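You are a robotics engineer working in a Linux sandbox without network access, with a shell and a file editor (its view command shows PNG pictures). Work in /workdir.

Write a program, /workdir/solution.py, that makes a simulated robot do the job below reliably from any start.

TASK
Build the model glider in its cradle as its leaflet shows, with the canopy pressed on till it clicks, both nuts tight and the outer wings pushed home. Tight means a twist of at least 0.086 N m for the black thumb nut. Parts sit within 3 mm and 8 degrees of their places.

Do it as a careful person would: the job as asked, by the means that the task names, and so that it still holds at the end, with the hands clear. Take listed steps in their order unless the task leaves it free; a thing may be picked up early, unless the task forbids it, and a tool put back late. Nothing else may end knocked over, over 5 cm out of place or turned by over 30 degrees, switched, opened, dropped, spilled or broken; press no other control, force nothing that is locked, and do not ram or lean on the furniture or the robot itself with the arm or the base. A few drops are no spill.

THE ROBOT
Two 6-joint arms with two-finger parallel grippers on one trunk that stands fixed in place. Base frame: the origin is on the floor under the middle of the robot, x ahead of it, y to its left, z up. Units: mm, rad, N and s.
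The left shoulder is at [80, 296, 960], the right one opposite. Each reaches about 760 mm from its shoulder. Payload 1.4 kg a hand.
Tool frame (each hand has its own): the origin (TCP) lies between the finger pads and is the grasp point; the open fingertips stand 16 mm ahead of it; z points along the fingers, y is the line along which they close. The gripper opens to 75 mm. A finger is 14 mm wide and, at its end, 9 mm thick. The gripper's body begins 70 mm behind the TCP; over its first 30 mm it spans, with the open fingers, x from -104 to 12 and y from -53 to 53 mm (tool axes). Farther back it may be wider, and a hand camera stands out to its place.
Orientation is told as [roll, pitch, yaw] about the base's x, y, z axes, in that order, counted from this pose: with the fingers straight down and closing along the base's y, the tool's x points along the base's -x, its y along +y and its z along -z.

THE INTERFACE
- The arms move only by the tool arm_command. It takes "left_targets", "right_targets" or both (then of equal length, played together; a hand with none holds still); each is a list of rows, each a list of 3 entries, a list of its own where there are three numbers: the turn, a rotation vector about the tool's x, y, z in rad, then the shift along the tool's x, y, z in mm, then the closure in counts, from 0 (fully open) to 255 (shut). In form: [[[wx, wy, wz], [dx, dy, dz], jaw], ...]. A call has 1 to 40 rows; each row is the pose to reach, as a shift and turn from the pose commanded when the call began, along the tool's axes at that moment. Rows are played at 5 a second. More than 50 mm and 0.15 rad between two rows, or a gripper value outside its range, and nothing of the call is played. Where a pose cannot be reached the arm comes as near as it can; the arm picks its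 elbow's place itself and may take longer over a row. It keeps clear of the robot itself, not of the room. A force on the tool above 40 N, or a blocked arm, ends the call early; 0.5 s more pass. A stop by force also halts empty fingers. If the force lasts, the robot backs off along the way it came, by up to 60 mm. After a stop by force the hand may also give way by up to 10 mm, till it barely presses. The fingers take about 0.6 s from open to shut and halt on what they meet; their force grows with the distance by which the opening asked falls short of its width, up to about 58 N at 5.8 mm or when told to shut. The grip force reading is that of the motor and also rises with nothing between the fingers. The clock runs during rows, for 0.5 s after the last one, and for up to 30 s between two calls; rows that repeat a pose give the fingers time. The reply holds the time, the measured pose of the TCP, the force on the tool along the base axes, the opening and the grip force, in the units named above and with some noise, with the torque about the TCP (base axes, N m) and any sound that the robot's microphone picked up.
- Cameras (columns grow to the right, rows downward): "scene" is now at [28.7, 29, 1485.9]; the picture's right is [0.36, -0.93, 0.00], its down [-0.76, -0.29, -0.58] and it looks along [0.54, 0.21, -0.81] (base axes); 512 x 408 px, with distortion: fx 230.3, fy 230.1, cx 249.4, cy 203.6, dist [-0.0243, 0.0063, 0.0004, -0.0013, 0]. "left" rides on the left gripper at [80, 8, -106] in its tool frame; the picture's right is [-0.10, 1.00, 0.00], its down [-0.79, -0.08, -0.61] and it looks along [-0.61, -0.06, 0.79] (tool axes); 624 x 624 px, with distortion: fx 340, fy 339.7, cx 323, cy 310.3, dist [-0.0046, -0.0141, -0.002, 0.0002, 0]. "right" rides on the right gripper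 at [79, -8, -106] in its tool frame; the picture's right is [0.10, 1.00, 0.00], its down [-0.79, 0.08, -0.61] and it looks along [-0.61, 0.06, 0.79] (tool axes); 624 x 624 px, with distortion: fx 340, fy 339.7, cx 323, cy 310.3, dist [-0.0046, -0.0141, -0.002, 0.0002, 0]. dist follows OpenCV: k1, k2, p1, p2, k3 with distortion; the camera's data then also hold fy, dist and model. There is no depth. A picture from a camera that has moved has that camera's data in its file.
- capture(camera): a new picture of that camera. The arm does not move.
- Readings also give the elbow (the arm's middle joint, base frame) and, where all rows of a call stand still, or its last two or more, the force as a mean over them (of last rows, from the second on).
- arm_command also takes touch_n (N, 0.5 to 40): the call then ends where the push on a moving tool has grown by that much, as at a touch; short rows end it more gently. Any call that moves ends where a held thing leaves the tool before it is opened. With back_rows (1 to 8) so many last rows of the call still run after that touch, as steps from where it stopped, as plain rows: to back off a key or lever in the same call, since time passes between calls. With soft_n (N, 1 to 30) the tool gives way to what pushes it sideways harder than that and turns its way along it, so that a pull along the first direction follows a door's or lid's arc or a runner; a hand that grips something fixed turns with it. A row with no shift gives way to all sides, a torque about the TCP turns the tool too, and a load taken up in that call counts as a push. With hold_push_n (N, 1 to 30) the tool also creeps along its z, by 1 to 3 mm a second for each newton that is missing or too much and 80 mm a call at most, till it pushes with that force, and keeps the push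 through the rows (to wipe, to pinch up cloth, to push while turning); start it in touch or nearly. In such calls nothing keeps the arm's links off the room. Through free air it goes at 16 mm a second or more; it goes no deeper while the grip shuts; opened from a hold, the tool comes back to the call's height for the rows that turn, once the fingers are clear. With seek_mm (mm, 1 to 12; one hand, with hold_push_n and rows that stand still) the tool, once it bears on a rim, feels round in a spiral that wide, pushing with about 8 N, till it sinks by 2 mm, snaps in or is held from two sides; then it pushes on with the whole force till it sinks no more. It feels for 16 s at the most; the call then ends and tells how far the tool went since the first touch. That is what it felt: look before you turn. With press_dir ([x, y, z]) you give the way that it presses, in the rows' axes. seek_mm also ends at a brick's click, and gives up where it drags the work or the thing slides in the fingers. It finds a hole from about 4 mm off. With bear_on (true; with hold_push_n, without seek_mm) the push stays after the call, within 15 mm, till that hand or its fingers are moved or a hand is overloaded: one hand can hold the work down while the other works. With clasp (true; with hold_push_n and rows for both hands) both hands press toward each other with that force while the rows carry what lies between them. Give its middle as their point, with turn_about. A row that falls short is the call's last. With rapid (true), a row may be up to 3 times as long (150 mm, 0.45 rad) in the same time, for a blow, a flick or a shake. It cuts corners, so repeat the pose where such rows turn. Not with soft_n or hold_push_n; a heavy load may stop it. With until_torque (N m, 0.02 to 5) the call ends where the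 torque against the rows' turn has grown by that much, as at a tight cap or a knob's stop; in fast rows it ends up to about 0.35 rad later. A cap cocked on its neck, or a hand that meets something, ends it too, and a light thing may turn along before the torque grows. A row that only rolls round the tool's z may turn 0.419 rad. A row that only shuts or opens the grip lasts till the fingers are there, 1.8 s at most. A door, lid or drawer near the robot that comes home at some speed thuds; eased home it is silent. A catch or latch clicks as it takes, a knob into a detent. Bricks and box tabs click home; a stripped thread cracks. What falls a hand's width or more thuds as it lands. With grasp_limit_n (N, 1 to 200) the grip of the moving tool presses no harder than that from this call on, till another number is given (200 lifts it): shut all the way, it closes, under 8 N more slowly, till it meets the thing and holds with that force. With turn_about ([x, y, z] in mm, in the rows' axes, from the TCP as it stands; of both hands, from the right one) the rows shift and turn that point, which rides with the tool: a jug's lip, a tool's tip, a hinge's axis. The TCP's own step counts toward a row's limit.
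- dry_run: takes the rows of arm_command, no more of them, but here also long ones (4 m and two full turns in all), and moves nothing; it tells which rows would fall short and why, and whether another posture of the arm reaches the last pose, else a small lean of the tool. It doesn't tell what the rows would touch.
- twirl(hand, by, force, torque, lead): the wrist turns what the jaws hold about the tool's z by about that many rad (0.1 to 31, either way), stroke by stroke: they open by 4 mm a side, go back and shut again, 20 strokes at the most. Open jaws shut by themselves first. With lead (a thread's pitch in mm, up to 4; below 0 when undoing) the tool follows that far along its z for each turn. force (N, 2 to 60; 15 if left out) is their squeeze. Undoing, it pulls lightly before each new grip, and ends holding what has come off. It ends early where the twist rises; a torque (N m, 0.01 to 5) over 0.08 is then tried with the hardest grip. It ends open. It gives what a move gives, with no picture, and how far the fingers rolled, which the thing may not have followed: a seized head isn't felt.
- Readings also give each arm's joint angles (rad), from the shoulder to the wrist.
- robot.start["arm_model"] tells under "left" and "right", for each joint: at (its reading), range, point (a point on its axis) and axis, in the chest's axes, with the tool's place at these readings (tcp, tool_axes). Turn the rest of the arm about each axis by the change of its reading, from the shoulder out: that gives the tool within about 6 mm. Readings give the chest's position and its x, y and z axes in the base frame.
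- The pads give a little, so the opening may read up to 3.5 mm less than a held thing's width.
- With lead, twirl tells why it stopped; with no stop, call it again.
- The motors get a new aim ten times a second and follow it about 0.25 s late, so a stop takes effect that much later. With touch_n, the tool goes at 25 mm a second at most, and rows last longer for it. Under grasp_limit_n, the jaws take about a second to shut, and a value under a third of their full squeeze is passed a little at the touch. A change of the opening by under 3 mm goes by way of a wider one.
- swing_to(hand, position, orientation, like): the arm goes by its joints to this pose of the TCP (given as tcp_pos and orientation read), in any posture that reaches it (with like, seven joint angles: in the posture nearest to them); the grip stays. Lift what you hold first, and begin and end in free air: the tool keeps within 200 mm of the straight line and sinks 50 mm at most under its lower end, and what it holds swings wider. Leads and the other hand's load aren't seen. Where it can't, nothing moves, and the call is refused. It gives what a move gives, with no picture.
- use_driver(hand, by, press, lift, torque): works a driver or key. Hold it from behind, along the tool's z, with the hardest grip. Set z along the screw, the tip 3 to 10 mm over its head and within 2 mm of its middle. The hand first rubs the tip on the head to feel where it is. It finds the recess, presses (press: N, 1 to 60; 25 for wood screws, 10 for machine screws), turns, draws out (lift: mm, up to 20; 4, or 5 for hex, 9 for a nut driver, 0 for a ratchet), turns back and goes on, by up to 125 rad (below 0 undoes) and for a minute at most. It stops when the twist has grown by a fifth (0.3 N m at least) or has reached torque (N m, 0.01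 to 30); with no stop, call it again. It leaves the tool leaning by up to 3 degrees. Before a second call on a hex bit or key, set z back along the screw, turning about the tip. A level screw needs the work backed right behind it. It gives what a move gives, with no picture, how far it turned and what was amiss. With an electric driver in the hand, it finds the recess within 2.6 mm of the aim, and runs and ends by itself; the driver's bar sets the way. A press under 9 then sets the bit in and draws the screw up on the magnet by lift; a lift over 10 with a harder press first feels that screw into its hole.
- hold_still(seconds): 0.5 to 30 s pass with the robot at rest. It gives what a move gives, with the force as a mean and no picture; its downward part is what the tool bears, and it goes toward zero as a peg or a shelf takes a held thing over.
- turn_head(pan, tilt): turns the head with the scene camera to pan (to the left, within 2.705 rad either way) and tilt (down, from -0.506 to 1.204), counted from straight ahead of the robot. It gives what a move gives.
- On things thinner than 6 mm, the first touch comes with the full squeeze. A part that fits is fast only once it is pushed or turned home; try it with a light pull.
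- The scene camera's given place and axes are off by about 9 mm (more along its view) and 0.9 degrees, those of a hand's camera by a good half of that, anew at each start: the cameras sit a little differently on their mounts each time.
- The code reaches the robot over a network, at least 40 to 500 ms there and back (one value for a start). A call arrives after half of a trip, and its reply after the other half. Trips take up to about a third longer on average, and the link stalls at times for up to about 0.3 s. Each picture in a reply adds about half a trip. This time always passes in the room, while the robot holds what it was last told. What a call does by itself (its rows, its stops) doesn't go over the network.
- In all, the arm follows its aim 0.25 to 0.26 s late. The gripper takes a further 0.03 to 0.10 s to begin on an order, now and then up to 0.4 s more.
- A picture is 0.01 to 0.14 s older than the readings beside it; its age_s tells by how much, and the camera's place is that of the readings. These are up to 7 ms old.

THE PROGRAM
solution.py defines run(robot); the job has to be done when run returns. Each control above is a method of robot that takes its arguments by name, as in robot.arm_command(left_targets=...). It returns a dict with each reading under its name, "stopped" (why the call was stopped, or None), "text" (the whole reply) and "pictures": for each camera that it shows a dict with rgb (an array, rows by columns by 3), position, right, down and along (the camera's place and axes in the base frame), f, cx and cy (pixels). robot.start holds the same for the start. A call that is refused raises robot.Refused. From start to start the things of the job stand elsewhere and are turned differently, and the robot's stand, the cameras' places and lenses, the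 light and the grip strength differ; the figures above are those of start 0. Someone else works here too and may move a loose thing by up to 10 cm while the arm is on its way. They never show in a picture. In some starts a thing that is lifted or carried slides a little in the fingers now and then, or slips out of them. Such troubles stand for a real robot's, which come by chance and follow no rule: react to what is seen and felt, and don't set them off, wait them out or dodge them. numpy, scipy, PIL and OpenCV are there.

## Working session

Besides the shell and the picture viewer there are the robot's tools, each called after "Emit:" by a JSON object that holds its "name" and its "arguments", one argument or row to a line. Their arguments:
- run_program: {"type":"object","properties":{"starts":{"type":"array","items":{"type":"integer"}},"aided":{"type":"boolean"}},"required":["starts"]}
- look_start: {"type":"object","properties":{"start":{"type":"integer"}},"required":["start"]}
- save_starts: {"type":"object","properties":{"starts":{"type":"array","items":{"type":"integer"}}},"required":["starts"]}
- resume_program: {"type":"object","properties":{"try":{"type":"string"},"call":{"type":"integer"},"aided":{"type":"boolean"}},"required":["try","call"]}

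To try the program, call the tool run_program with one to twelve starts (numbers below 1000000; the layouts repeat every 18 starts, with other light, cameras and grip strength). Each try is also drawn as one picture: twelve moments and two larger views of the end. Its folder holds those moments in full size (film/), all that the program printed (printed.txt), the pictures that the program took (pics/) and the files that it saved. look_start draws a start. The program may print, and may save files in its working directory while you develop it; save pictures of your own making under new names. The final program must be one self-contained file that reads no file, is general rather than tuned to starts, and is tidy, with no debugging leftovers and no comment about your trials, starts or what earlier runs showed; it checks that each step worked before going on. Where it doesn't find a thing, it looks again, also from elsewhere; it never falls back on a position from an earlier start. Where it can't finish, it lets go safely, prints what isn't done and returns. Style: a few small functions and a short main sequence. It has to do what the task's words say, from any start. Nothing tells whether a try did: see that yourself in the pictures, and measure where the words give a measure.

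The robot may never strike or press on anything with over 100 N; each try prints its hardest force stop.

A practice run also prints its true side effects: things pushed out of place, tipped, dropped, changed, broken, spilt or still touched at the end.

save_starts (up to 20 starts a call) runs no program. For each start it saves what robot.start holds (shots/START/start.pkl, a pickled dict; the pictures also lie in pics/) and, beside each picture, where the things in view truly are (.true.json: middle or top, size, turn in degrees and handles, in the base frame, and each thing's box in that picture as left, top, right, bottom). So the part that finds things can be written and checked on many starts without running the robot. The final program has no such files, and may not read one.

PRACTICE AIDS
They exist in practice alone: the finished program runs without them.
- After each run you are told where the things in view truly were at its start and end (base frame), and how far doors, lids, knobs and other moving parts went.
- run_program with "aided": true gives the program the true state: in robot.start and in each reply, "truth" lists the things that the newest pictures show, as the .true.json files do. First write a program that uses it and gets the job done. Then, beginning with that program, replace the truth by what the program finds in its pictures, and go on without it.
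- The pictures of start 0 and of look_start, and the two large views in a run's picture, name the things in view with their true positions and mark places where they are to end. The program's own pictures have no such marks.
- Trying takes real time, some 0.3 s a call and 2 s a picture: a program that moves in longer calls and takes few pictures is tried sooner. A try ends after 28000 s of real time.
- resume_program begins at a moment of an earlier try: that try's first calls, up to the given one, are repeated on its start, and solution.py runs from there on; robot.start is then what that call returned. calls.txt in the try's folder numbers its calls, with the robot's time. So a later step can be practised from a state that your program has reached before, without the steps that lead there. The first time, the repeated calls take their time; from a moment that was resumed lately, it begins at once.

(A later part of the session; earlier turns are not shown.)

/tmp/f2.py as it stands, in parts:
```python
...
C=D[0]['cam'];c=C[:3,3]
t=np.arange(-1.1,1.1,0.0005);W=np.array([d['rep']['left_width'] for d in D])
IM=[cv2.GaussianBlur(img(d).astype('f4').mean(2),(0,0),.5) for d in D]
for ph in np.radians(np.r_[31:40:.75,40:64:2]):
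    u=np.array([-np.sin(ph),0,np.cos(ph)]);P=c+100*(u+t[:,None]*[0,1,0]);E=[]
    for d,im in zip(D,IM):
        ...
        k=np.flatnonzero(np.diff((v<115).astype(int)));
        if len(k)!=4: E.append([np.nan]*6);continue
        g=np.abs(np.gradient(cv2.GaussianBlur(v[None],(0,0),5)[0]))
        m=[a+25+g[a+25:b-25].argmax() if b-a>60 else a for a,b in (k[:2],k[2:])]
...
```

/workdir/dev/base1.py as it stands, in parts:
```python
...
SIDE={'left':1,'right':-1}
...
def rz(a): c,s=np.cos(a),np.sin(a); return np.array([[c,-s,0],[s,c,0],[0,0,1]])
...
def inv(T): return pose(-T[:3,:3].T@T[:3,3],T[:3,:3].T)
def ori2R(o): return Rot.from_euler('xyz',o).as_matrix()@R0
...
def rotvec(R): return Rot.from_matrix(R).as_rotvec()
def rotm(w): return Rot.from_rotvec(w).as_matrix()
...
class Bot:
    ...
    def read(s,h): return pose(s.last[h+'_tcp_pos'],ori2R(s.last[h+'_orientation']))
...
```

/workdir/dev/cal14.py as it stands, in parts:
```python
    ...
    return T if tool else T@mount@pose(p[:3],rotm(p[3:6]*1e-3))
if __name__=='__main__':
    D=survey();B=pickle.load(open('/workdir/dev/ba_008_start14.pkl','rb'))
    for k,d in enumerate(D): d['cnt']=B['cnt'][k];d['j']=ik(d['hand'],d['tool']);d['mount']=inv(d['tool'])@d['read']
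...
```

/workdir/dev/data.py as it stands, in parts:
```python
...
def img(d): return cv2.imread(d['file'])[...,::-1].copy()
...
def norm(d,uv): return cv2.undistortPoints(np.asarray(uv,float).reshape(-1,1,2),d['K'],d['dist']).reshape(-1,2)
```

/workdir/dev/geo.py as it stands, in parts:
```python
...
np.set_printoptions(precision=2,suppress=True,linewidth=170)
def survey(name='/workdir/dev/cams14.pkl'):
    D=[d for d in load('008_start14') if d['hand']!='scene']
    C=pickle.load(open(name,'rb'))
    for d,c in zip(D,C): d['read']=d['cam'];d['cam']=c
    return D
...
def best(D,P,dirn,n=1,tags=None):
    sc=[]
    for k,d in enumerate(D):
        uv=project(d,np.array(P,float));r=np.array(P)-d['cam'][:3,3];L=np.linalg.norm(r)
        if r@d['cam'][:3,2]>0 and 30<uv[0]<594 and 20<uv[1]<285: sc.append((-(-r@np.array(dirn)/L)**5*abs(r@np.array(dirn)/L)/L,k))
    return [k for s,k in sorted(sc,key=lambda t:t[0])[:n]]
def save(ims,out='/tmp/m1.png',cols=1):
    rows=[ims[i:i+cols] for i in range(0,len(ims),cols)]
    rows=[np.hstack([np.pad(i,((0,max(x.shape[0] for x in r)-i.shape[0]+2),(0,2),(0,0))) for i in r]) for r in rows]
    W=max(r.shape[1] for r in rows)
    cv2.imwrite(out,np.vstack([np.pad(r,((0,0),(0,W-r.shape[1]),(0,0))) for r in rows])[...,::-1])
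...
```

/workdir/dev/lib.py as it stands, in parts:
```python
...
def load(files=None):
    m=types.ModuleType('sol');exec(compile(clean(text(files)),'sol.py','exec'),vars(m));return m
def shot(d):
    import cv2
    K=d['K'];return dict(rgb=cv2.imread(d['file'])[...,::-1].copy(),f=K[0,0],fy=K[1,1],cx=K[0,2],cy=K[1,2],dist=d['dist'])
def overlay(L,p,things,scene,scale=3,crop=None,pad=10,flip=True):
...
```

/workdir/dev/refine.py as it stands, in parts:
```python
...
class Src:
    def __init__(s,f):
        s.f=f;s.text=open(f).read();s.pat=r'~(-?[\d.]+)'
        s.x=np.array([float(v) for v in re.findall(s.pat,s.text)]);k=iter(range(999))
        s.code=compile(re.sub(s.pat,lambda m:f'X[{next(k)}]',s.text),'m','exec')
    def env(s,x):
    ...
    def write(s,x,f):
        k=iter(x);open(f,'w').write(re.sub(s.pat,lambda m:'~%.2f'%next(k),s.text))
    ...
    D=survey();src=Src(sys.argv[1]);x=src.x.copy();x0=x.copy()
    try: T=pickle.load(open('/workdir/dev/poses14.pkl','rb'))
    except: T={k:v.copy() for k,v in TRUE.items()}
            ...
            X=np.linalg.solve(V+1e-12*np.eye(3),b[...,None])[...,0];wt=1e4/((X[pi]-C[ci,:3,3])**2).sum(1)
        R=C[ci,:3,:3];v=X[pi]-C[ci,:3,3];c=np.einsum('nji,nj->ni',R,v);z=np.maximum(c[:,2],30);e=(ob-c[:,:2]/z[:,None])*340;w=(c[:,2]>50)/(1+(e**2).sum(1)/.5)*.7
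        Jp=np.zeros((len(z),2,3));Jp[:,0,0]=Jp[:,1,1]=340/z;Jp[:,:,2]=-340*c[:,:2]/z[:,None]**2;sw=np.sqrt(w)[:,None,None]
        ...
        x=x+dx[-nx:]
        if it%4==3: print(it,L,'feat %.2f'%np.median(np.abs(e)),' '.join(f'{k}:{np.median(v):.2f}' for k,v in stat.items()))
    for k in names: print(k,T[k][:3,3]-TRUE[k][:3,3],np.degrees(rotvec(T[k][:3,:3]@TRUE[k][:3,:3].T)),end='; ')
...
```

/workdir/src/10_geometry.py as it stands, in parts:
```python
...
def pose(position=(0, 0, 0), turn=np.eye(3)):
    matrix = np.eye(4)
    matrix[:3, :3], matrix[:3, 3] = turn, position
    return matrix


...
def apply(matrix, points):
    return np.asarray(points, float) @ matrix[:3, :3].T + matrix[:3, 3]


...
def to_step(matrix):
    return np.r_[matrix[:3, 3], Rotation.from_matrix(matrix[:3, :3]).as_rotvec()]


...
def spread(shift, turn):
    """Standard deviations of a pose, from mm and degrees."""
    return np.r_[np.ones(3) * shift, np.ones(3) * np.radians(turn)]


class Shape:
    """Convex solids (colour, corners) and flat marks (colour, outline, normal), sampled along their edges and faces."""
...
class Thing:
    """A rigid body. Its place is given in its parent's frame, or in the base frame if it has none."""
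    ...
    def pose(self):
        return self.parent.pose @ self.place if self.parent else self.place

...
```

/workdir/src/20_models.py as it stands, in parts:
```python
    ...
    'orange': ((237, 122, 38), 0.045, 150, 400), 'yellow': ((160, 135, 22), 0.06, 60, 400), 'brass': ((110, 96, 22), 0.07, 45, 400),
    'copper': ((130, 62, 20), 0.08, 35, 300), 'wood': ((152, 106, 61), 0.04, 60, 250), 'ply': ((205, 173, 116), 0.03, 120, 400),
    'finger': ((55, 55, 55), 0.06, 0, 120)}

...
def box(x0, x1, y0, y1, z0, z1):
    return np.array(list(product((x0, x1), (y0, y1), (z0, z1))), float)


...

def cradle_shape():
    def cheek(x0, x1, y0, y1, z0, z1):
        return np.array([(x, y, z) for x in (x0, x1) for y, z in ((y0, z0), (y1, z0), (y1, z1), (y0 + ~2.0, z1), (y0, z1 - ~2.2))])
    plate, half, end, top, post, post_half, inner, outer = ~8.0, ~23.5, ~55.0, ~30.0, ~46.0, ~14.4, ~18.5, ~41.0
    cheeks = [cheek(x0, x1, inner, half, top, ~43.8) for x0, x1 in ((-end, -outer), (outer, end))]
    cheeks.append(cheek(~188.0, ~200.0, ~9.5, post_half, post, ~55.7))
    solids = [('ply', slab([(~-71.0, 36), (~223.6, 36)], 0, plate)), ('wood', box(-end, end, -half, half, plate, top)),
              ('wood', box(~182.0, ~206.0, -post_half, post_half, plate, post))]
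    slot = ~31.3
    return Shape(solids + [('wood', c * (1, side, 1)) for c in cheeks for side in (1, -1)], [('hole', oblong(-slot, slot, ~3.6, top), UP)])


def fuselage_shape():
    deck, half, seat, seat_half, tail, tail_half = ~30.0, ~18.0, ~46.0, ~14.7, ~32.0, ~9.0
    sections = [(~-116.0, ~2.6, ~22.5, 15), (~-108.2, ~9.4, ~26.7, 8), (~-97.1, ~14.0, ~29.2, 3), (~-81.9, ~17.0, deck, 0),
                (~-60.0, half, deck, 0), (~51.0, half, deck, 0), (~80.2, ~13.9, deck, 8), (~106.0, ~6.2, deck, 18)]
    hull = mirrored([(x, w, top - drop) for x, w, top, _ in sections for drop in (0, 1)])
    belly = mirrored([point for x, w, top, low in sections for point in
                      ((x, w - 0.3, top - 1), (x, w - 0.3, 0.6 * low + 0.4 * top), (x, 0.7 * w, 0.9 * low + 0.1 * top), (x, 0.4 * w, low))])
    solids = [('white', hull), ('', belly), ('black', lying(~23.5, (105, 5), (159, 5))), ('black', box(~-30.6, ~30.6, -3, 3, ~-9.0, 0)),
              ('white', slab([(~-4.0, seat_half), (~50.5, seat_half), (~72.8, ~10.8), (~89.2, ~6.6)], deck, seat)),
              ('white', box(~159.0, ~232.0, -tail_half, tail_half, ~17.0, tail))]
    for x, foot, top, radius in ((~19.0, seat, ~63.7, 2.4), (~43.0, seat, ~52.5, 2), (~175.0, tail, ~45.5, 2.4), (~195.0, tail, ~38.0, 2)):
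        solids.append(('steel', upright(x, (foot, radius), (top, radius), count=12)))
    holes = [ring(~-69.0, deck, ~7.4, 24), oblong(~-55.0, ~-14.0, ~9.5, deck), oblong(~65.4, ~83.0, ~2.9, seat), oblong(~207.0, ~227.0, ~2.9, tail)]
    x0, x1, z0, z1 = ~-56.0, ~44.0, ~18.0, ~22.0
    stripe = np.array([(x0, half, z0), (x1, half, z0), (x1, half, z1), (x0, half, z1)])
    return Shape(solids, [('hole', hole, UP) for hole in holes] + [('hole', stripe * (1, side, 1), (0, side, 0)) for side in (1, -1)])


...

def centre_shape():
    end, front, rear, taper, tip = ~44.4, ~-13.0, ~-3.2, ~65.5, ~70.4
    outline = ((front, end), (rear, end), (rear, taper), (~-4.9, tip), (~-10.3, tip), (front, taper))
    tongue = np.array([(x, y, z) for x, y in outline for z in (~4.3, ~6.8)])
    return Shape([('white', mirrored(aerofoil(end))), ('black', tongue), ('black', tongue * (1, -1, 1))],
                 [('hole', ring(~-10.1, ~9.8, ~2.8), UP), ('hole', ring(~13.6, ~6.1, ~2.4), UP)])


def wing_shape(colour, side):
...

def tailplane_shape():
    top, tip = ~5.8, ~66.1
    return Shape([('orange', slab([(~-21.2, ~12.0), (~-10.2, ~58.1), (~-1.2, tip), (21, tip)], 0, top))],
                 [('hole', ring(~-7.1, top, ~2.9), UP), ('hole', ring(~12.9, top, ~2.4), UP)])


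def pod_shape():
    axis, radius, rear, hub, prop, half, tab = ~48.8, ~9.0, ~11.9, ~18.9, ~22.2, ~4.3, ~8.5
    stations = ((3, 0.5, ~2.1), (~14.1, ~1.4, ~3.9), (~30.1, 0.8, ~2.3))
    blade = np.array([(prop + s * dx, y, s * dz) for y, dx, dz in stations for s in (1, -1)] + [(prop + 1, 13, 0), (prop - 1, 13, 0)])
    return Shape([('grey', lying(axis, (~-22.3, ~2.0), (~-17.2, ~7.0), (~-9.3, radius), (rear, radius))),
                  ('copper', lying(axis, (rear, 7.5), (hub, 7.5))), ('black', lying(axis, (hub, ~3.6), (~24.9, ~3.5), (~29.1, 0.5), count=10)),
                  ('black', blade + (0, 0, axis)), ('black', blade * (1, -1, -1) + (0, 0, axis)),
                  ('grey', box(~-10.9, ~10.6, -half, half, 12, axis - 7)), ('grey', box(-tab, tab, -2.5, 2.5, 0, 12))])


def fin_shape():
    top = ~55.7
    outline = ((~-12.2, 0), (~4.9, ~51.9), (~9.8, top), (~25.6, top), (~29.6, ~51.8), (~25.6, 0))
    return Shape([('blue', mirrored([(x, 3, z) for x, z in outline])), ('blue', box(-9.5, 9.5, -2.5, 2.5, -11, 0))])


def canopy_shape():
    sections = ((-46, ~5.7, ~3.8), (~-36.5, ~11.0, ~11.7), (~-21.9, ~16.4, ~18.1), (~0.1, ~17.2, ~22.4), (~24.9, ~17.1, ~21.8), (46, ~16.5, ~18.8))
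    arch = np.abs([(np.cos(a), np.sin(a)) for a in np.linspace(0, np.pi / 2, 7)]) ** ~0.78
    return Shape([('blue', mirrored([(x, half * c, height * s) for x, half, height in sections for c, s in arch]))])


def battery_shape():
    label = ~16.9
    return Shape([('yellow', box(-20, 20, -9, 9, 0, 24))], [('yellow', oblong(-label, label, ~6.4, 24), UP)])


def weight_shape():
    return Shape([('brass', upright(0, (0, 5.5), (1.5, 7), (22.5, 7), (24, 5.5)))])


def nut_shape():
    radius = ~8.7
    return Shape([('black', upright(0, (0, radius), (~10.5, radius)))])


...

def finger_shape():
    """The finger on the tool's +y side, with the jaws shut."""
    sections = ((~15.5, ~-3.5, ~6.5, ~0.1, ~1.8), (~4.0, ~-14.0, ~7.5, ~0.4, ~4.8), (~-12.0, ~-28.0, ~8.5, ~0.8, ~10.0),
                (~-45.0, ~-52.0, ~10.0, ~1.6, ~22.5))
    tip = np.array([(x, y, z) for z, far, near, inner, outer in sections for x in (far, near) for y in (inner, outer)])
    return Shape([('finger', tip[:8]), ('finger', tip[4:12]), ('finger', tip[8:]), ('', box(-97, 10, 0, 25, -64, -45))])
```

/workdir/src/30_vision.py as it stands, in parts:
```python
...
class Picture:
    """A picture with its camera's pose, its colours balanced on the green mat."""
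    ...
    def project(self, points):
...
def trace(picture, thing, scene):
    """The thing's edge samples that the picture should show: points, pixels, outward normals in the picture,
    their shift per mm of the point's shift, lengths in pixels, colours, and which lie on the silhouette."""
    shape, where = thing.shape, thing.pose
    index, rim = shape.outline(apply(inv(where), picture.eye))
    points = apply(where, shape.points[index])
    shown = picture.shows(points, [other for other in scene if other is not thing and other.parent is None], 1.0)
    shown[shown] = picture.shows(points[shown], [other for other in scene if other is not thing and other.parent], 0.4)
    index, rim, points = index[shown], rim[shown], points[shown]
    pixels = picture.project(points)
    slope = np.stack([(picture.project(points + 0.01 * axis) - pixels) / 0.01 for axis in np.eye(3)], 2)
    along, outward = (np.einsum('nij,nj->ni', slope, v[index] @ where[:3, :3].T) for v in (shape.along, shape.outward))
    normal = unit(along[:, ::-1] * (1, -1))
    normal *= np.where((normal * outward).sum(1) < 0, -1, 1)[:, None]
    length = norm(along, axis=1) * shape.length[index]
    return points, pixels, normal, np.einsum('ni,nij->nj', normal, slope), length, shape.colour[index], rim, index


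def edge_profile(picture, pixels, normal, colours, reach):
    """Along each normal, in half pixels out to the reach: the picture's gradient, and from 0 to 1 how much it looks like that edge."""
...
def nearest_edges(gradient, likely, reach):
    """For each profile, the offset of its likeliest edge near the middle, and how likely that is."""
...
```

```bash
cd /workdir; python - <<'E'
s=open('/tmp/f2.py').read()
s=s.replace("        if len(k)!=4: E.append([np.nan]*6);continue\n","""        if v[0]<115: k=k[1:]
        k=k[:len(k)//2*2].reshape(-1,2);mid=c[1]+t[k].mean(1)*125;sel=[]
        for sg in (-1,1):
            m=(np.abs(mid*sg-d['rep']['left_width']/2-(3 if ph<.72 else 14))<(5 if ph<.72 else 22))
            if m.any(): sel+=list(k[m][np.diff(k[m])[:,0].argmax()])
        k=np.array(sel)
        if len(k)!=4: E.append([np.nan]*6);continue
""").replace("for d in D]\nfor ph","for d in D]\nprint(c)\nfor ph").replace("u=np.array([-np.sin(ph),0,np.cos(ph)]);P=c+100*(u+t[:,None]*[0,1,0])","u=np.array([-np.sin(ph),0,np.cos(ph)]);P=c+100*(u+t[:,None]*[0,1,0])").replace("np.arange(-1.1,1.1,0.0005)","np.arange(-.92,.8,0.0005)")
open('/tmp/f2.py','w').write(s)
E
python /tmp/f2.py
```

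```text
[  80.63    3.66 -102.87]
31.0 [False False False False]
31.8 [False False False False]
32.5 x   6.3 z  13.8 y  2.91 mid -0.26 | x   5.9 z  14.4 y  1.53 mid -1.79 | x   5.6 z  14.9 y  0.36 mid -0.56
33.2 x   6.6 z  10.1 y  3.47 mid -0.27 | x   2.7 z  15.9 y  2.40 mid -1.75 | x   3.2 z  15.2 y  0.34 mid -0.38
34.0 x   6.8 z   6.7 y  3.98 mid -0.16 | x   2.5 z  13.0 y  1.95 mid -0.45 | x   0.8 z  15.5 y  0.39 mid -0.41
34.8 x   6.5 z   4.0 y  4.55 mid -0.19 | x   3.9 z   7.8 y  1.29 mid -0.27 | x  -1.4 z  15.3 y  0.40 mid -0.35
35.5 x   6.7 z   0.8 y  5.03 mid -0.21 | x   4.5 z   3.9 y  0.99 mid -0.18 | x  -3.6 z  15.2 y  0.38 mid -0.31
36.2 x   6.5 z  -1.8 y  5.61 mid -0.19 | x   4.8 z   0.5 y  0.97 mid -0.16 | x  -5.7 z  14.9 y  0.46 mid -0.26
37.0 x   6.4 z  -4.4 y  6.13 mid -0.17 | x   5.9 z  -3.7 y  0.70 mid -0.22 | x  -6.8 z  13.2 y  0.38 mid -0.24
37.8 x   6.4 z  -7.0 y  6.59 mid -0.20 | x   6.0 z  -6.5 y  0.82 mid -0.25 | x  -8.2 z  11.9 y  0.42 mid -0.19
38.5 x   6.8 z -10.0 y  7.00 mid -0.27 | x   6.4 z  -9.6 y  0.80 mid -0.27 | x  -9.3 z  10.2 y  0.38 mid -0.19
39.2 x   6.5 z -12.1 y  7.54 mid -0.13 | x   6.6 z -12.2 y  0.88 mid -0.27 | x -10.9 z   9.1 y  0.42 mid -0.17
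40.0 x   6.8 z -14.9 y  8.24 mid -0.09 | x   6.9 z -15.0 y  0.93 mid -0.28 | x -12.0 z   7.5 y  0.40 mid -0.17
42.0 x   6.7 z -20.8 y 10.78 mid -0.06 | x   6.8 z -20.9 y  1.34 mid -0.28 | x -15.3 z   3.7 y  0.34 mid -0.13
44.0 x   6.8 z -26.4 y 13.10 mid -0.03 | x   6.6 z -26.2 y  1.69 mid -0.27 | x -18.9 z   0.2 y  0.45 mid -0.09
46.0 x   6.7 z -31.5 y 15.31 mid -0.00 | x   6.8 z -31.6 y  1.98 mid -0.28 | x -22.1 z  -3.7 y  0.68 mid -0.05
48.0 x   6.8 z -36.4 y 17.32 mid  0.03 | x   6.8 z -36.3 y  2.30 mid -0.27 | x -25.5 z  -7.3 y  0.93 mid  0.00
50.0 x   6.9 z -41.0 y 19.17 mid  0.05 | x   6.8 z -40.9 y  2.56 mid -0.27 | x -28.7 z -11.1 y  1.09 mid  0.04
52.0 x   6.8 z -45.2 y 21.02 mid  0.06 | x   6.7 z -45.1 y  2.81 mid -0.28 | x -32.2 z -14.7 y  1.34 mid  0.06
54.0 x   6.7 z -49.2 y 22.63 mid -0.04 | x   6.6 z -49.1 y  3.13 mid -0.29 | x -35.4 z -18.5 y  1.56 mid  0.10
56.0 x   6.3 z -52.7 y 24.14 mid -0.46 | x   6.8 z -53.1 y  3.27 mid -0.27 | x -38.8 z -22.3 y  1.78 mid  0.14
58.0 x   5.8 z -56.1 y 24.92 mid -0.84 | x   4.5 z -55.3 y  3.19 mid -0.42 | x -42.3 z -26.0 y  2.03 mid  0.18
60.0 x   5.7 z -59.6 y 24.97 mid -0.82 | x  -1.6 z -55.4 y  3.16 mid -0.33 | x -45.9 z -29.8 y  2.28 mid  0.22
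62.0 x   5.3 z -62.8 y 24.64 mid -0.24 | x   3.5 z -61.9 y  0.60 mid -0.79 | x -49.3 z -33.8 y  2.48 mid  0.28
```

```bash
cd /workdir; cat > /tmp/f3.py <<'E'
import sys,time; sys.path.insert(0,'/workdir/dev')
from geo import *
import pickle
def prof(im,x0,x1,y0,y1):
    g=im[y0:y1,x0:x1,1].astype(float);lo,hi=g[:,:2].mean(),g[:,-2:].mean();f=(g-lo)/(hi-lo);e=(1-f).sum(1);y=np.arange(len(e));e=np.polyval(np.polyfit(y,e,1),y)
    X=(np.arange(g.shape[1])[None]+.5-e[:,None]).ravel();v=g.ravel()
    print(np.array([v[np.abs(X-t)<.15].mean() for t in np.arange(-4,4.1,.5)]).round())
D=pickle.load(open('/workdir/dev/grip.pkl','rb'))
im=img(D[0]);print(im[400,420:445,1]);print(im[360,415:440,1])
prof(im,419,443,365,410)
im=img(D[3]);print(im[400,345:375,1]);prof(im,348,370,350,410)
E
python /tmp/f3.py
```

```text
[216 215 216 216 217 217 216 216 216 215 216 216 216 218 215 155  73  56  61  59  59  59  58  57  59]
[218 217 217 217 216 217 216 217 217 217 217 218 215 169  79  57  60  61  60  58  59  60  58  57  59]
[215. 215. 216. 217. 219. 217. 211. 174. 126.  86.  63.  56.  58.  60.  61.  60.  60.]
[225 226 224 224 226 226 225 226 225 226 224 227 226 225 225 225 226 228 224 142  92  89  87  87  83  81  78  75  71  70]
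[226. 226. 227. 228. 225. 215. 179. 135. 106.  94.  90.  92.  92.  91.  90.  89.  87.]
```

```bash
cd /workdir; python - <<'E'
s=open('src/20_models.py').read()
i=s.index('def finger_shape')
s=s[:i]+'''def finger_shape():
    """The finger on the tool's +y side, with the jaws shut."""
    sections = ((15.2, -5.6, 0.3, 2.7), (1.5, -17.7, 0.35, 5.0), (-13.5, -31.1, 1.15, 7.7), (-55, -68.2, 3.5, 25.0))
    corners = np.array([(x, y, z) for z, far, inner, outer in sections for x in (far, 6.7) for y in (inner, outer)])
    side, pad = corners[[2, 6, 14, 15, 11, 3]], corners[[0, 4, 12, 14, 6, 2]]
    return Shape([('', corners[k:k + 8]) for k in (0, 4, 8)] + [('', box(-97, 6.7, -25, 25, -64, -56))],
                 [('hole', side, (1, 0, 0)), ('hole', pad, (0, -1, 0))])
'''
s=s.replace(""", 0.03, 120, 400),
    'finger': ((55, 55, 55), 0.06, 0, 120)}""",""", 0.03, 120, 400)}""")
open('src/20_models.py','w').write(s)
E
cat > /tmp/f4.py <<'E'
import sys,time; sys.path.insert(0,'/workdir/dev')
from geo import *
import lib
L=lib.load()
F=L.finger_shape();G=L.Shape([(c,p*(1,-1,1)) for c,p in F.solids],[(c,p*(1,-1,1),np.array(n)*(1,-1,1)) for c,p,n in F.marks]);ims=[];R={'left':[],'right':[]}
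for s in range(18):
    st=pickle.load(open(f'/workdir/shots/{s}/start.pkl','rb'))
    for h in SIDE:
        sh=st['pictures'][h];C=pose(sh['position'],Rot.from_matrix(np.array([sh['right'],sh['down'],sh['along']]).T).as_matrix())
        M=inv(pose(st[h+'_tcp_pos'],ori2R(st[h+'_orientation'])))@C
        p=L.Picture(sh,M);w=st[h+'_width']
        f=L.Thing('f',F,pose([0,w/2,0]));g=L.Thing('g',G,pose([0,-w,0]),f)
        q=L.fit([p],f,L.spread(4,.7),[f,g],M);q=L.fit([p],f,L.spread(2,.7),[f,g],M)
        e=L.to_step(inv(f.pose@pose([0,-w/2,0]))@M@inv(M));E=inv(f.pose@pose([0,-w/2,0]))@M;e=np.r_[E[:3,3]-M[:3,3],np.degrees(e[3:])];R[h].append(e);print(s,h,'%.2f'%q,e)
        if s in(3,9): ims.append(lib.overlay(L,p,[f,g],[f,g],2))
for h in SIDE: print(np.mean(R[h],0),np.std(R[h],0))
save(ims,cols=2)
E
python /tmp/f4.py
```

```text
0 left 0.71 [ 3.77  3.46 -4.99  0.26 -0.16  0.46]
0 right 0.75 [ 10.59   3.95 -10.55   0.12   0.68  -0.08]
1 left 0.65 [ 8.6   4.31 -4.6   0.81  0.37  0.59]
1 right 0.81 [-1.51 -1.64 -4.43 -0.12  0.37 -0.03]
2 left 0.59 [-1.43 -1.24 -5.04  0.25  0.38 -0.  ]
2 right 0.84 [ 4.69  0.08  4.66 -0.39  0.75 -0.49]
3 left 0.65 [-0.77  2.27  4.66 -0.03  0.59  0.17]
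3 right 0.80 [ 1.99 -1.59 -7.11 -0.24  0.32  0.13]
4 left 0.57 [-3.63 -0.98  5.39 -0.01  0.21 -0.14]
4 right 0.75 [ 4.19 -4.26 -2.09  0.33  0.21 -0.06]
5 left 0.67 [ 0.31  1.6   0.3   0.4  -0.18  0.81]
5 right 0.86 [ 3.36 -2.04 -1.18 -0.28  0.18 -0.37]
6 left 0.73 [ 5.   -8.84 -3.82 -0.22  0.18  0.09]
6 right 0.82 [-1.98 -0.61  4.56 -0.47  0.2   0.39]
7 left 0.65 [ 5.16  1.85 -4.81  0.16  0.36  0.02]
7 right 0.83 [ 6.89  0.2  -3.88 -0.13  0.64  0.09]
8 left 0.69 [-7.38 -1.77  2.99  0.55  0.05  0.48]
8 right 0.72 [ 1.79 -3.39 -0.5   0.2   0.45 -0.69]
9 left 0.65 [ 1.89  2.55 -8.23  0.31  0.22 -0.27]
9 right 0.86 [ 1.74 -7.07  0.83  0.11  0.3   0.01]
10 left 0.71 [-2.52 -3.06  8.6   0.28 -0.04  0.16]
10 right 0.80 [ 3.85 -0.29 -2.51  0.26  1.02 -0.56]
11 left 0.71 [ 4.46 -1.29  2.98  0.02  0.68 -0.78]
11 right 0.83 [-1.13  1.93 -0.04 -0.27  0.78 -0.17]
12 left 0.63 [-1.62 -4.88 -7.98  0.58  0.41  0.31]
12 right 0.72 [-11.34   1.9    5.45   0.04   0.59  -0.26]
13 left 0.65 [ 5.16 -4.36 -5.78 -0.25  0.5  -0.72]
13 right 0.74 [-3.31 -2.3  -0.71 -0.13  0.42 -0.09]
14 left 0.68 [-0.37 -2.47  3.15 -0.13  0.69  0.38]
14 right 0.81 [  0.4   -0.83 -11.61  -0.02   0.67   0.  ]
15 left 0.51 [ 2.24  4.29 -2.34  0.19  0.76  0.5 ]
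15 right 0.85 [ 3.74  2.83 -7.2   0.04  0.41  0.52]
16 left 0.70 [ 4.46  1.68 -4.06 -0.6   0.84 -0.83]
16 right 0.74 [ 1.18  5.28  2.73  0.61  0.56 -0.07]
17 left 0.77 [ 2.52 -5.03  3.83  0.54  0.57  0.49]
17 right 0.78 [-6.05  5.1  -0.51 -0.06  0.29  0.1 ]
[ 1.44 -0.66 -1.1   0.17  0.36  0.1 ] [3.83 3.58 4.95 0.34 0.3  0.47]
[ 1.06 -0.15 -1.89 -0.02  0.49 -0.09] [4.8  3.16 4.78 0.26 0.23 0.3 ]
```

View /tmp/m1.png

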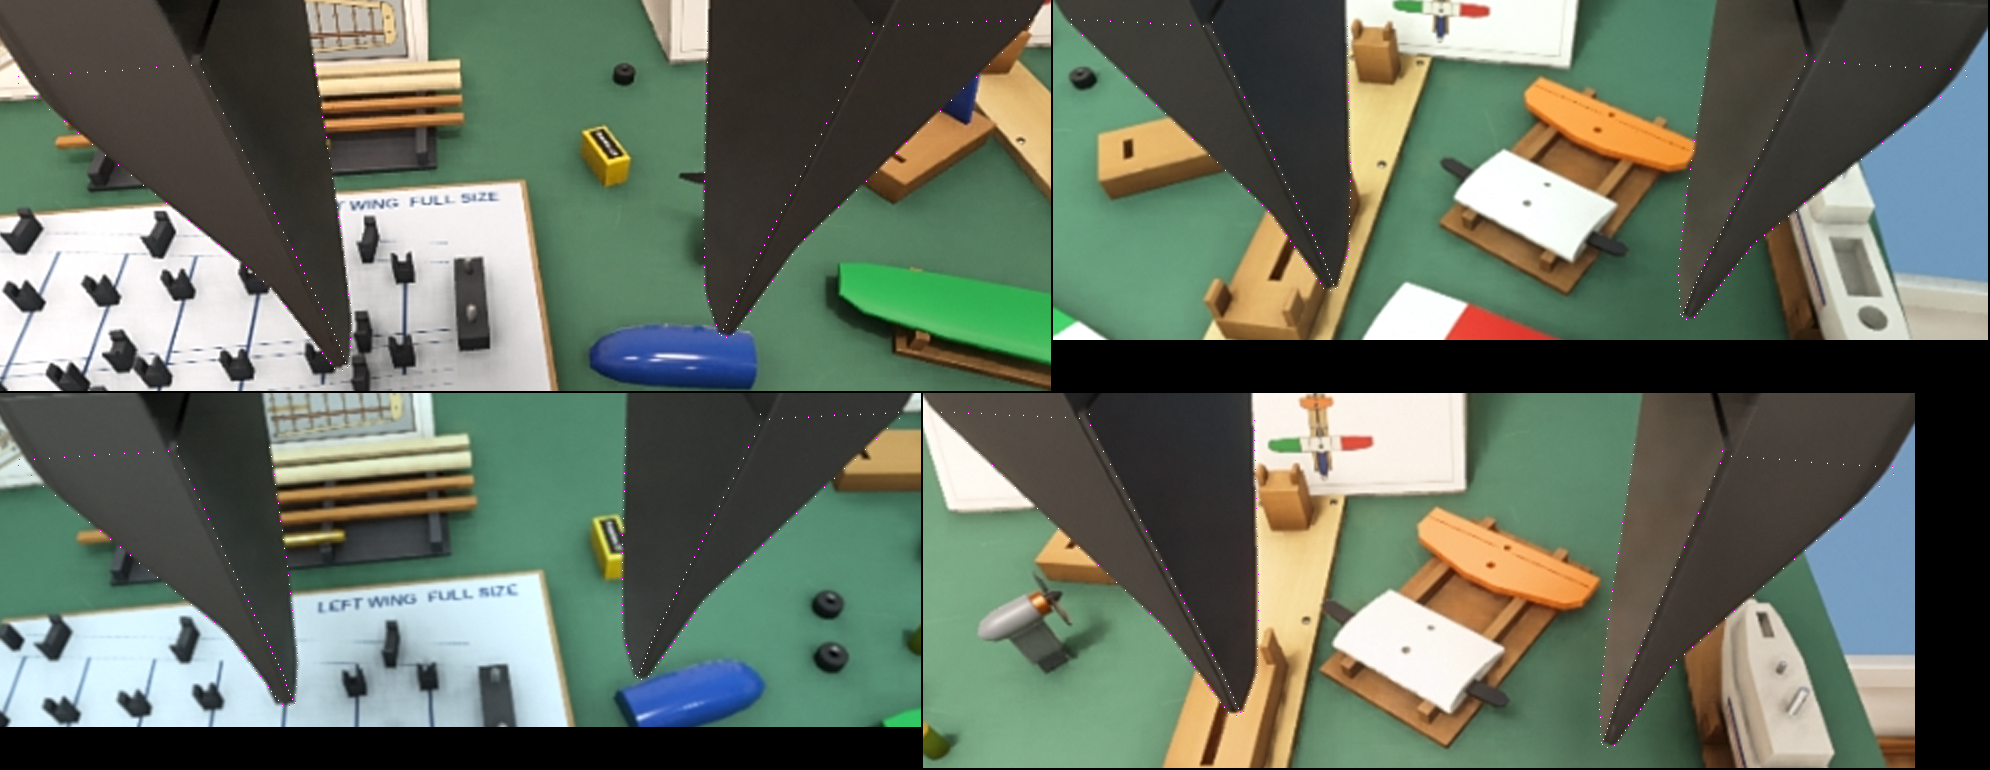

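```bash
cd /workdir; python - <<'E'
s=open('src/20_models.py').read()
i=s.index('def finger_shape')
s=s[:i]+'''def finger_shape(side):
    """A finger in the tool's frame, with the jaws shut."""
    sections = ((16, -6.6, 5.7, 0.3, 2.7), (2.2, -18.6, 5.8, 0.35, 5.0), (-12.8, -31.9, 5.9, 1.15, 7.7), (-54.4, -68.7, 6.2, 3.5, 25.0))
    corners = np.array([(x, side * y, z) for z, far, near, inner, outer in sections for x in (far, near) for y in (inner, outer)])
    return Shape([('', corners[k:k + 8]) for k in (0, 4, 8)] + [('', box(-97, 6.2, -25 * side, 26 * side, -64, -55))],
                 [('hole', corners[[2, 6, 14, 15, 11, 3]], (1, 0, 0)), ('hole', corners[[0, 4, 12, 14, 6, 2]], (0, -side, 0))])
'''
open('src/20_models.py','w').write(s)
E
cat > dev/refine2.py <<'E'
import sys,re; sys.path.insert(0,'/workdir/dev')
from geo import *
import lib, scipy.sparse as sp
L=lib.load(30)
class Src:
    def __init__(s,f='/workdir/src/20_models.py'):
        s.f=f;s.text=open(f).read();s.pat=r'~(-?[\d.]+)'
        s.x=np.array([float(v) for v in re.findall(s.pat,s.text)]);k=iter(range(999))
        s.code=compile(re.sub(s.pat,lambda m:f'X[{next(k)}]',s.text),'m','exec')
    def env(s,x,light=False):
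        e=dict(vars(L),X=x)
        if light: e['Shape']=lambda a,b=():np.vstack([i[1] for i in (*a,*b)])
        exec(s.code,e);return e
    def write(s,x,f):
        k=iter(x);open(f,'w').write(re.sub(s.pat,lambda m:'~%.2f'%next(k),s.text))
CALL=dict(cradle='cradle_shape()',fuselage='fuselage_shape()',centre='centre_shape()',tailplane='tailplane_shape()',red="wing_shape('red',-1)",green="wing_shape('green',1)",pod='pod_shape()',fin='fin_shape()',canopy='canopy_shape()',battery='battery_shape()',weight='weight_shape()',nut='nut_shape()',nut2='nut_shape()')
def at(x,y,z,a,off=(0,0,0)): return pose([x,y,z],rz(np.radians(a)))@pose(off)
TRUE=dict(cradle=at(354,-65,740,0),fuselage=at(434,-367,756,5,(-58.5,0,0)),centre=at(380,-193,758,-15),tailplane=at(464,-216,758,-15),red=at(257,-231,758,4,(0,85,0)),green=at(263,89,758,9,(0,-85,0)),
  pod=at(410,271,740,266,(-3.3,0,0)),fin=at(496,38,760,6,(-8.5,0,0)),canopy=at(359,57,740,74),battery=at(278,230,740,95),weight=at(412,-18,740,0),nut=at(357,161,740,0),nut2=at(546,84,740,0))
FING={s:L.finger_shape(s) for s in (1,-1)};BODY=L.Shape([('black',L.box(-97,9,-50,50,-82,-62))])
def hand(d):
    M=d['fm'];T=d['cam']@inv(M)
    return [L.Thing('f',FING[s],T@pose([0,s*37.5,0])) for s in (1,-1)]+[L.Thing('b',BODY,T)]
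def setup():
    D=survey()
    for h in SIDE:
        G=[d for d in D if d['hand']==h][::5];M=inv(G[0]['tool'])@G[0]['read'];P=[L.Picture(lib.shot(d),M) for d in G]
        root=L.Thing('r',FING[1],pose([0,37.5,0]));g=L.Thing('g',FING[-1],pose([0,-75,0]),root)
        L.fit(P,root,L.spread(5,.5),[root,g],M);L.fit(P,root,L.spread(1,.5),[root,g],M)
        for d in D:
            if d['hand']==h: d['fm']=inv(root.pose@pose([0,-37.5,0]))@M
    return D
if __name__=='__main__':
    D=setup();src=Src();x=src.x.copy();x0=x.copy()
    T=pickle.load(open('/workdir/dev/poses14.pkl','rb'));T['fuselage'][2,3]=756
    B=pickle.load(open('/workdir/dev/ba_008_start14.pkl','rb'));ci,pi,ob,n=B['obs'];ok=n<1.2;ok&=np.bincount(pi[ok],minlength=pi.max()+1)[pi]>=3;ci,pi,ob=ci[ok],np.unique(pi[ok],return_inverse=True)[1],ob[ok]
    PIC=[L.Picture(lib.shot(d),d['cam']) for d in D];names=list(CALL);N=len(D);nx=len(x);tot=6*N+6*len(names)+nx+1;dil=0
    def sk(v):
        K=np.zeros((len(v),3,3));K[:,0,1]=-v[:,2];K[:,0,2]=v[:,1];K[:,1,2]=-v[:,0];return K-K.transpose(0,2,1)
    for it,(R_,ps) in enumerate(eval(sys.argv[1])):
        env=src.env(x);S={k:L.Thing(k,eval(v,env),T[k]) for k,v in CALL.items()}
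        if R_==0:
            for c,d in enumerate(D):
                p=PIC[c];p.camera=d['cam'];p.eye=p.camera[:3,3]
                root=L.Thing('w',S['cradle'].shape,T['cradle']);sc=[root]+[L.Thing(k,S[k].shape,inv(T['cradle'])@T[k],root) for k in names[1:]]
                q=L.fit([p],root,L.spread(2,.5),sc+hand(d),d['cam']);new=T['cradle']@inv(root.pose)@d['cam'];e=L.to_step(inv(d['cam'])@new);p.maps={}
                if np.abs(e*[1,1,1,200,200,200]).max()>1.5: print(c,d['tag'],'%.2f'%q,e*[1,1,1,200,200,200])
                if q>.3: d['cam']=new
            continue
        dV={k:np.zeros(S[k].shape.corners.shape+(nx,)) for k in names}
        for i in range(nx):
            e=src.env(x+1e-3*np.eye(nx)[i],True)
            for k in names: dV[k][...,i]=(eval(CALL[k],e)-S[k].shape.corners)/1e-3
        H=np.zeros((tot,tot));g=np.zeros(tot);stat={k:[] for k in names}
        for c,d in enumerate(D):
            C=d['cam'];p=PIC[c];p.camera=C;p.eye=C[:3,3];scene=list(S.values())+hand(d)
            for b,k in enumerate(names):
                s=S[k].shape;A=T[k];mid=S[k].middle
                if np.linalg.norm(mid-C[:3,3])>300+s.radius or (mid-C[:3,3])@C[:3,2]<0: continue
                P,uv,nn,G,ln,col,rim,idx=L.trace(p,S[k],scene);ok=(np.linalg.norm(P-p.eye,axis=1)<380)&(P[:,2]>(T[k][2,3]+.1 if k=='fin' else 0))
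                if ok.sum()<8: continue
                P,uv,nn,G,ln,col,rim,idx=(v[ok] for v in (P,uv,nn,G,ln,col,rim,idx))
                gr,lk=L.edge_profile(p,uv,nn,col,R_);r,st=L.nearest_edges(gr,lk,R_);r=r-dil*rim
                w=st*np.minimum(ln/3,1)/(1+(r/(R_/4))**2)**2/max(1,R_/3)**2
                dP=dV[k][s.start[idx]]*(1-s.share[idx])[...,None]+dV[k][s.end[idx]]*s.share[idx][...,None]
                Jr=np.c_[-G,-np.cross(P-C[:3,3],G),G,np.cross(P-A[:3,3],G),np.einsum('ni,nij->nj',G@A[:3,:3],dP),rim]
                cl=np.r_[6*c+np.arange(6),6*N+6*b+np.arange(6),6*N+6*len(names)+np.arange(nx+1)]
                H[np.ix_(cl,cl)]+=Jr.T@(Jr*w[:,None]);g[cl]+=Jr.T@(w*r);stat[k]+=list(np.abs(r[st>.3]))
            p.maps={}
        C=np.array([d['cam'] for d in D]);ray=np.einsum('nij,nj->ni',C[ci,:3,:3],np.c_[ob,np.ones(len(ob))]);ray/=np.linalg.norm(ray,axis=1)[:,None];wt=np.ones(len(ob))
        for _ in range(2):
            A=(np.eye(3)-ray[:,:,None]*ray[:,None])*wt[:,None,None];V=np.zeros((pi.max()+1,3,3));b=np.zeros((pi.max()+1,3));np.add.at(V,pi,A);np.add.at(b,pi,np.einsum('nij,nj->ni',A,C[ci,:3,3]))
            X=np.linalg.solve(V+1e-12*np.eye(3),b[...,None])[...,0];wt=1e4/((X[pi]-C[ci,:3,3])**2).sum(1)
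        R=C[ci,:3,:3];v=X[pi]-C[ci,:3,3];c=np.einsum('nji,nj->ni',R,v);z=np.maximum(c[:,2],30);e=(ob-c[:,:2]/z[:,None])*340;w=(c[:,2]>50)/(1+(e**2).sum(1)/.5)**1.5*.3
        Jp=np.zeros((len(z),2,3));Jp[:,0,0]=Jp[:,1,1]=340/z;Jp[:,:,2]=-340*c[:,:2]/z[:,None]**2;sw=np.sqrt(w)[:,None,None]
        JX=Jp@R.transpose(0,2,1)*sw;JC=np.concatenate([-JX,JX@sk(v)],2);rows=np.arange(2*len(z)).reshape(-1,2,1)
        A=sp.csr_matrix((JC.ravel(),(np.broadcast_to(rows,JC.shape).ravel(),np.broadcast_to((ci*6)[:,None,None]+np.arange(6),JC.shape).ravel())),shape=(2*len(z),6*N))
        Bm=sp.csr_matrix((JX.ravel(),(np.broadcast_to(rows,JX.shape).ravel(),np.broadcast_to((pi*3)[:,None,None]+np.arange(3),JX.shape).ravel())),shape=(2*len(z),3*len(X)))
        r=(e*sw[:,0]).ravel();V=np.zeros((len(X),3,3));np.add.at(V,pi,JX.transpose(0,2,1)@JX);Vi=sp.bsr_matrix((np.linalg.inv(V+1e-9*np.eye(3)),np.arange(len(X)),np.arange(len(X)+1))).tocsr();W=A.T@Bm
        H[:6*N,:6*N]+=(A.T@A-W@Vi@W.T).toarray()+np.diag(np.tile([.02]*3+[500]*3,N));g[:6*N]+=A.T@r-W@(Vi@(Bm.T@r))
        for b,k in enumerate(names):
            pw=1/np.array([.4,.4,.03,3e-4,3e-4,1e-4 if k=='cradle' else .006])**2
            if k=='cradle': pw[:2]=1e-3
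            cl=6*N+6*b+np.arange(6);H[cl,cl]+=pw;g[cl]+=pw*np.r_[TRUE[k][:3,3]-T[k][:3,3],rotvec(TRUE[k][:3,:3]@T[k][:3,:3].T)]
        cl=np.arange(tot-nx-1,tot-1);pw=np.where(np.abs(x0)<1,1/.1**2,1.)/ps**2;H[cl,cl]+=pw+2;g[cl]+=pw*(x0-x)
        dx=np.linalg.solve(H,g)
        for c,d in enumerate(D): d['cam']=pose(d['cam'][:3,3]+dx[6*c:6*c+3],rotm(dx[6*c+3:6*c+6])@d['cam'][:3,:3])
        for b,k in enumerate(names): v=dx[6*N+6*b:];T[k]=pose(T[k][:3,3]+v[:3],rotm(v[3:6])@T[k][:3,:3])
        x=x+dx[-nx-1:-1];dil+=dx[-1]
        if it%3==2: print(it,R_,'dil %.2f feat %.2f'%(dil,np.median(np.abs(e))),' '.join(f'{k}:{np.median(v):.2f}' for k,v in stat.items()),flush=True)
    for k in names: print(k,T[k][:3,3]-TRUE[k][:3,3],np.degrees(rotvec(T[k][:3,:3]@TRUE[k][:3,:3].T)),end='; ')
    src.write(x,'/workdir/dev/models_fit2.py');pickle.dump(T,open('/workdir/dev/poses14.pkl','wb'));pickle.dump([d['cam'] for d in D],open('/workdir/dev/cams14.pkl','wb'))
E
cp dev/cams14.pkl dev/cams14_1.pkl; cp dev/poses14.pkl dev/poses14_1.pkl; time python dev/refine2.py "[(0,0),(4,.3),(4,.5),(4,1),(0,0),(4,1),(4,1),(3,1),(3,1),(3,1),(2.5,1),(2.5,1)]"; diff dev/models_fit2.py src/20_models.py | grep '^<'
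```

```text
9 fus 0.70 [-0.21 -1.52 -0.98 -0.68  0.16 -0.97]
11 nose 0.69 [-0.32  0.78 -0.88 -2.44  1.09  1.25]
14 nose 0.71 [-1.28 -0.36 -1.98 -0.41  0.51 -0.1 ]
18 seat 0.73 [ 1.01 -0.22 -1.64 -0.18 -1.01 -1.36]
51 leaflet 0.75 [ 0.22 -0.45  2.19  1.27  0.44  1.65]
68 fin 0.64 [ 1.83 -1.03  1.98 -0.04 -2.07 -0.97]
92 pod 0.59 [ 0.2   1.87 -1.33  1.8   0.51 -0.36]
2 4 dil -0.14 feat 0.20 cradle:0.26 fuselage:0.38 centre:0.32 tailplane:0.16 red:0.18 green:0.18 pod:0.45 fin:0.16 canopy:0.56 battery:0.36 weight:0.18 nut:0.43 nut2:0.48
11 nose 0.76 [-0.63 -2.08 -0.91 -2.37  0.19  1.19]
5 4 dil -0.16 feat 0.24 cradle:0.26 fuselage:0.30 centre:0.33 tailplane:0.16 red:0.19 green:0.20 pod:0.45 fin:0.15 canopy:0.48 battery:0.37 weight:0.19 nut:0.42 nut2:0.51
8 3 dil -0.15 feat 0.17 cradle:0.25 fuselage:0.28 centre:0.32 tailplane:0.16 red:0.17 green:0.19 pod:0.39 fin:0.15 canopy:0.39 battery:0.36 weight:0.18 nut:0.40 nut2:0.52
11 2.5 dil -0.14 feat 0.17 cradle:0.24 fuselage:0.26 centre:0.30 tailplane:0.15 red:0.16 green:0.18 pod:0.37 fin:0.15 canopy:0.35 battery:0.33 weight:0.17 nut:0.40 nut2:0.52
cradle [ 1.97 -5.06  0.03] [-0.02 -0.    0.  ]; fuselage [0.15 0.29 0.  ] [-0.    0.   -0.45]; centre [-0.26 -0.13 -0.04] [-0.    0.01 -0.27]; tailplane [-0.29 -0.06  0.01] [-0.   -0.01 -0.29]; red [ 0.54 -0.23 -0.  ] [-0.01  0.   -0.1 ]; green [-0.33  0.14 -0.01] [-0.02  0.01  0.1 ]; pod [0.15 0.13 0.  ] [ 0.   -0.    0.41]; fin [0.01 0.4  0.  ] [ 0.    0.   -0.39]; canopy [ 0.22 -0.51 -0.01] [ 0.  -0.  -0.4]; battery [ 0.05 -0.15  0.  ] [ 0.   -0.   -0.15]; weight [-0.34 -0.03 -0.01] [ 0. -0.  0.]; nut [0.19 0.13 0.02] [ 0. -0. -0.]; nut2 [-0.08  0.01  0.  ] [-0.   -0.    0.01]; <         return np.array([(x, y, z) for x in (x0, x1) for y, z in ((y0, z0), (y1, z0), (y1, z1), (y0 + ~2.22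, z1), (y0, z1 - ~1.67))])
<     plate, half, end, top, post, post_half, inner, outer = ~8.44, ~23.53, ~55.20, ~29.76, ~45.48, ~14.41, ~18.50, ~40.99
<     cheeks = [cheek(x0, x1, inner, half, top, ~45.04) for x0, x1 in ((-end, -outer), (outer, end))]
<     cheeks.append(cheek(~187.99, ~200.04, ~9.51, post_half, post, ~55.57))
<     solids = [('ply', slab([(~-71.03, 36), (~223.77, 36)], 0, plate)), ('wood', box(-end, end, -half, half, plate, top)),
<               ('wood', box(~182.14, ~205.85, -post_half, post_half, plate, post))]
<     slot = ~31.21
<     return Shape(solids + [('wood', c * (1, side, 1)) for c in cheeks for side in (1, -1)], [('hole', oblong(-slot, slot, ~3.69, top), UP)])
<     deck, half, seat, seat_half, tail, tail_half = ~29.78, ~17.85, ~45.68, ~13.76, ~31.54, ~9.17
<     sections = [(~-116.76, ~3.08, ~22.90, 15), (~-109.36, ~8.67, ~27.03, 8), (~-97.65, ~12.91, ~29.28, 3), (~-81.55, ~16.02, deck, 0),
<                 (~-59.30, half, deck, 0), (~50.82, half, deck, 0), (~80.31, ~13.68, deck, 8), (~107.32, ~6.77, deck, 18)]
<     solids = [('white', hull), ('', belly), ('black', lying(~23.64, (105, 5), (159, 5))), ('black', box(~-30.61, ~30.48, -3, 3, ~-8.13, 0)),
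<               ('white', slab([(~-3.95, seat_half), (~50.47, seat_half), (~73.39, ~10.23), (~89.24, ~6.25)], deck, seat)),
<               ('white', box(~158.77, ~232.10, -tail_half, tail_half, ~17.71, tail))]
<     for x, foot, top, radius in ((~19.31, seat, ~63.33, 2.4), (~43.21, seat, ~52.21, 2), (~175.06, tail, ~45.08, 2.4), (~195.01, tail, ~37.85, 2)):
<     holes = [ring(~-68.63, deck, ~7.41, 24), oblong(~-55.11, ~-14.20, ~9.46, deck), oblong(~65.21, ~82.97, ~2.87, seat), oblong(~207.02, ~226.80, ~2.89, tail)]
<     x0, x1, z0, z1 = ~-55.62, ~44.22, ~17.96, ~22.01
<     profile = [(-28, 0), (-28, ~4.50), (~-25.18, ~7.17), (~-17.20, ~9.59), (-8, 10), (~6.08, ~8.40), (28, ~2.95), (28, 0)]
<     end, front, rear, taper, tip = ~44.37, ~-13.13, ~-3.16, ~65.94, ~70.33
<     outline = ((front, end), (rear, end), (rear, taper), (~-5.01, tip), (~-10.43, tip), (front, taper))
<     tongue = np.array([(x, y, z) for x, y in outline for z in (~4.68, ~7.28)])
<                  [('hole', ring(~-10.16, ~9.82, ~2.81), UP), ('hole', ring(~13.65, ~6.06, ~2.45), UP)])
<     joint = aerofoil(~40.24)
<     outer = [joint, aerofoil(~110.41, ~-25.94, ~24.84, ~0.87), aerofoil(~155.05, ~-20.14, ~20.91, ~0.66), aerofoil(170, ~-9.22, ~16.83, ~0.41)]
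<     x0, x1, z0, z1 = ~-13.67, ~-2.63, ~3.44, ~6.84
<     top, tip = ~5.76, ~66.16
<     return Shape([('orange', slab([(~-21.30, ~12.03), (~-10.28, ~58.11), (~-1.20, tip), (21, tip)], 0, top))],
<                  [('hole', ring(~-7.19, top, ~2.87), UP), ('hole', ring(~12.79, top, ~2.38), UP)])
<     axis, radius, rear, hub, prop, half, tab = ~48.71, ~9.16, ~12.02, ~19.07, ~22.22, ~4.46, ~8.55
<     stations = ((3, 0.5, ~2.39), (~15.00, ~1.24, ~4.03), (~30.25, 0.8, ~2.32))
<     return Shape([('grey', lying(axis, (~-22.17, ~2.13), (~-17.11, ~7.12), (~-9.19, radius), (rear, radius))),
<                   ('copper', lying(axis, (rear, 7.5), (hub, 7.5))), ('black', lying(axis, (hub, ~3.75), (~24.80, ~3.58), (~29.45, 0.5), count=10)),
<                   ('grey', box(~-10.69, ~10.42, -half, half, 12, axis - 7)), ('grey', box(-tab, tab, -2.5, 2.5, 0, 12))])
<     top = ~55.83
<     outline = ((~-12.17, 0), (~4.79, ~51.86), (~9.81, top), (~25.64, top), (~29.79, ~51.89), (~25.76, 0))
<     sections = ((-46, ~5.71, ~2.57), (~-37.28, ~12.40, ~11.13), (~-22.16, ~16.44, ~17.90), (~0.10, ~17.38, ~21.71), (~24.76, ~17.30, ~21.07), (46, ~16.54, ~19.09))
<     arch = np.abs([(np.cos(a), np.sin(a)) for a in np.linspace(0, np.pi / 2, 7)]) ** ~0.66
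<     label = ~16.88
<     return Shape([('yellow', box(-20, 20, -9, 9, 0, 24))], [('yellow', oblong(-label, label, ~6.38, 24), UP)])
<     radius = ~8.80
<     return Shape([('black', upright(0, (0, radius), (~10.35, radius)))])
real	5m54.829s
user	10m42.538s
sys	0m5.832s
```

```bash
cd /workdir; cp dev/models_fit2.py src/20_models.py; cat > dev/ov.py <<'E'
import sys; sys.path.insert(0,'/workdir/dev')
from refine2 import *
try: D=pickle.load(open('/tmp/D14.pkl','rb'))
except: D=setup();pickle.dump(D,open('/tmp/D14.pkl','wb'))
T=pickle.load(open('/workdir/dev/poses14.pkl','rb'))
S={k:L.Thing(k,eval(v,vars(L)),T[k]) for k,v in CALL.items()}
ims=[]
for k in sys.argv[1].split(','):
    A=T[k]
    for dirn in eval(sys.argv[2]):
        dirn=np.array(dirn,float);dirn/=np.linalg.norm(dirn)
        c=best(D,S[k].middle,A[:3,:3]@dirn,1)[0];p=L.Picture(lib.shot(D[c]),D[c]['cam'])
        w=np.ptp(p.project(L.apply(A,S[k].shape.corners)),axis=0).max()+20
        ims.append(lib.overlay(L,p,[S[k]],list(S.values())+hand(D[c]),scale=max(1,int(int(sys.argv[3])/w))))
save(ims,'/tmp/m1.png',int(sys.argv[4]))
E
python dev/ov.py battery,nut,weight,pod "[(0,0,1),(0,1,.6),(0,-1,.6),(1,0,.6),(-1,0,.6)]" 380 5
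```

```text
(no output)
```

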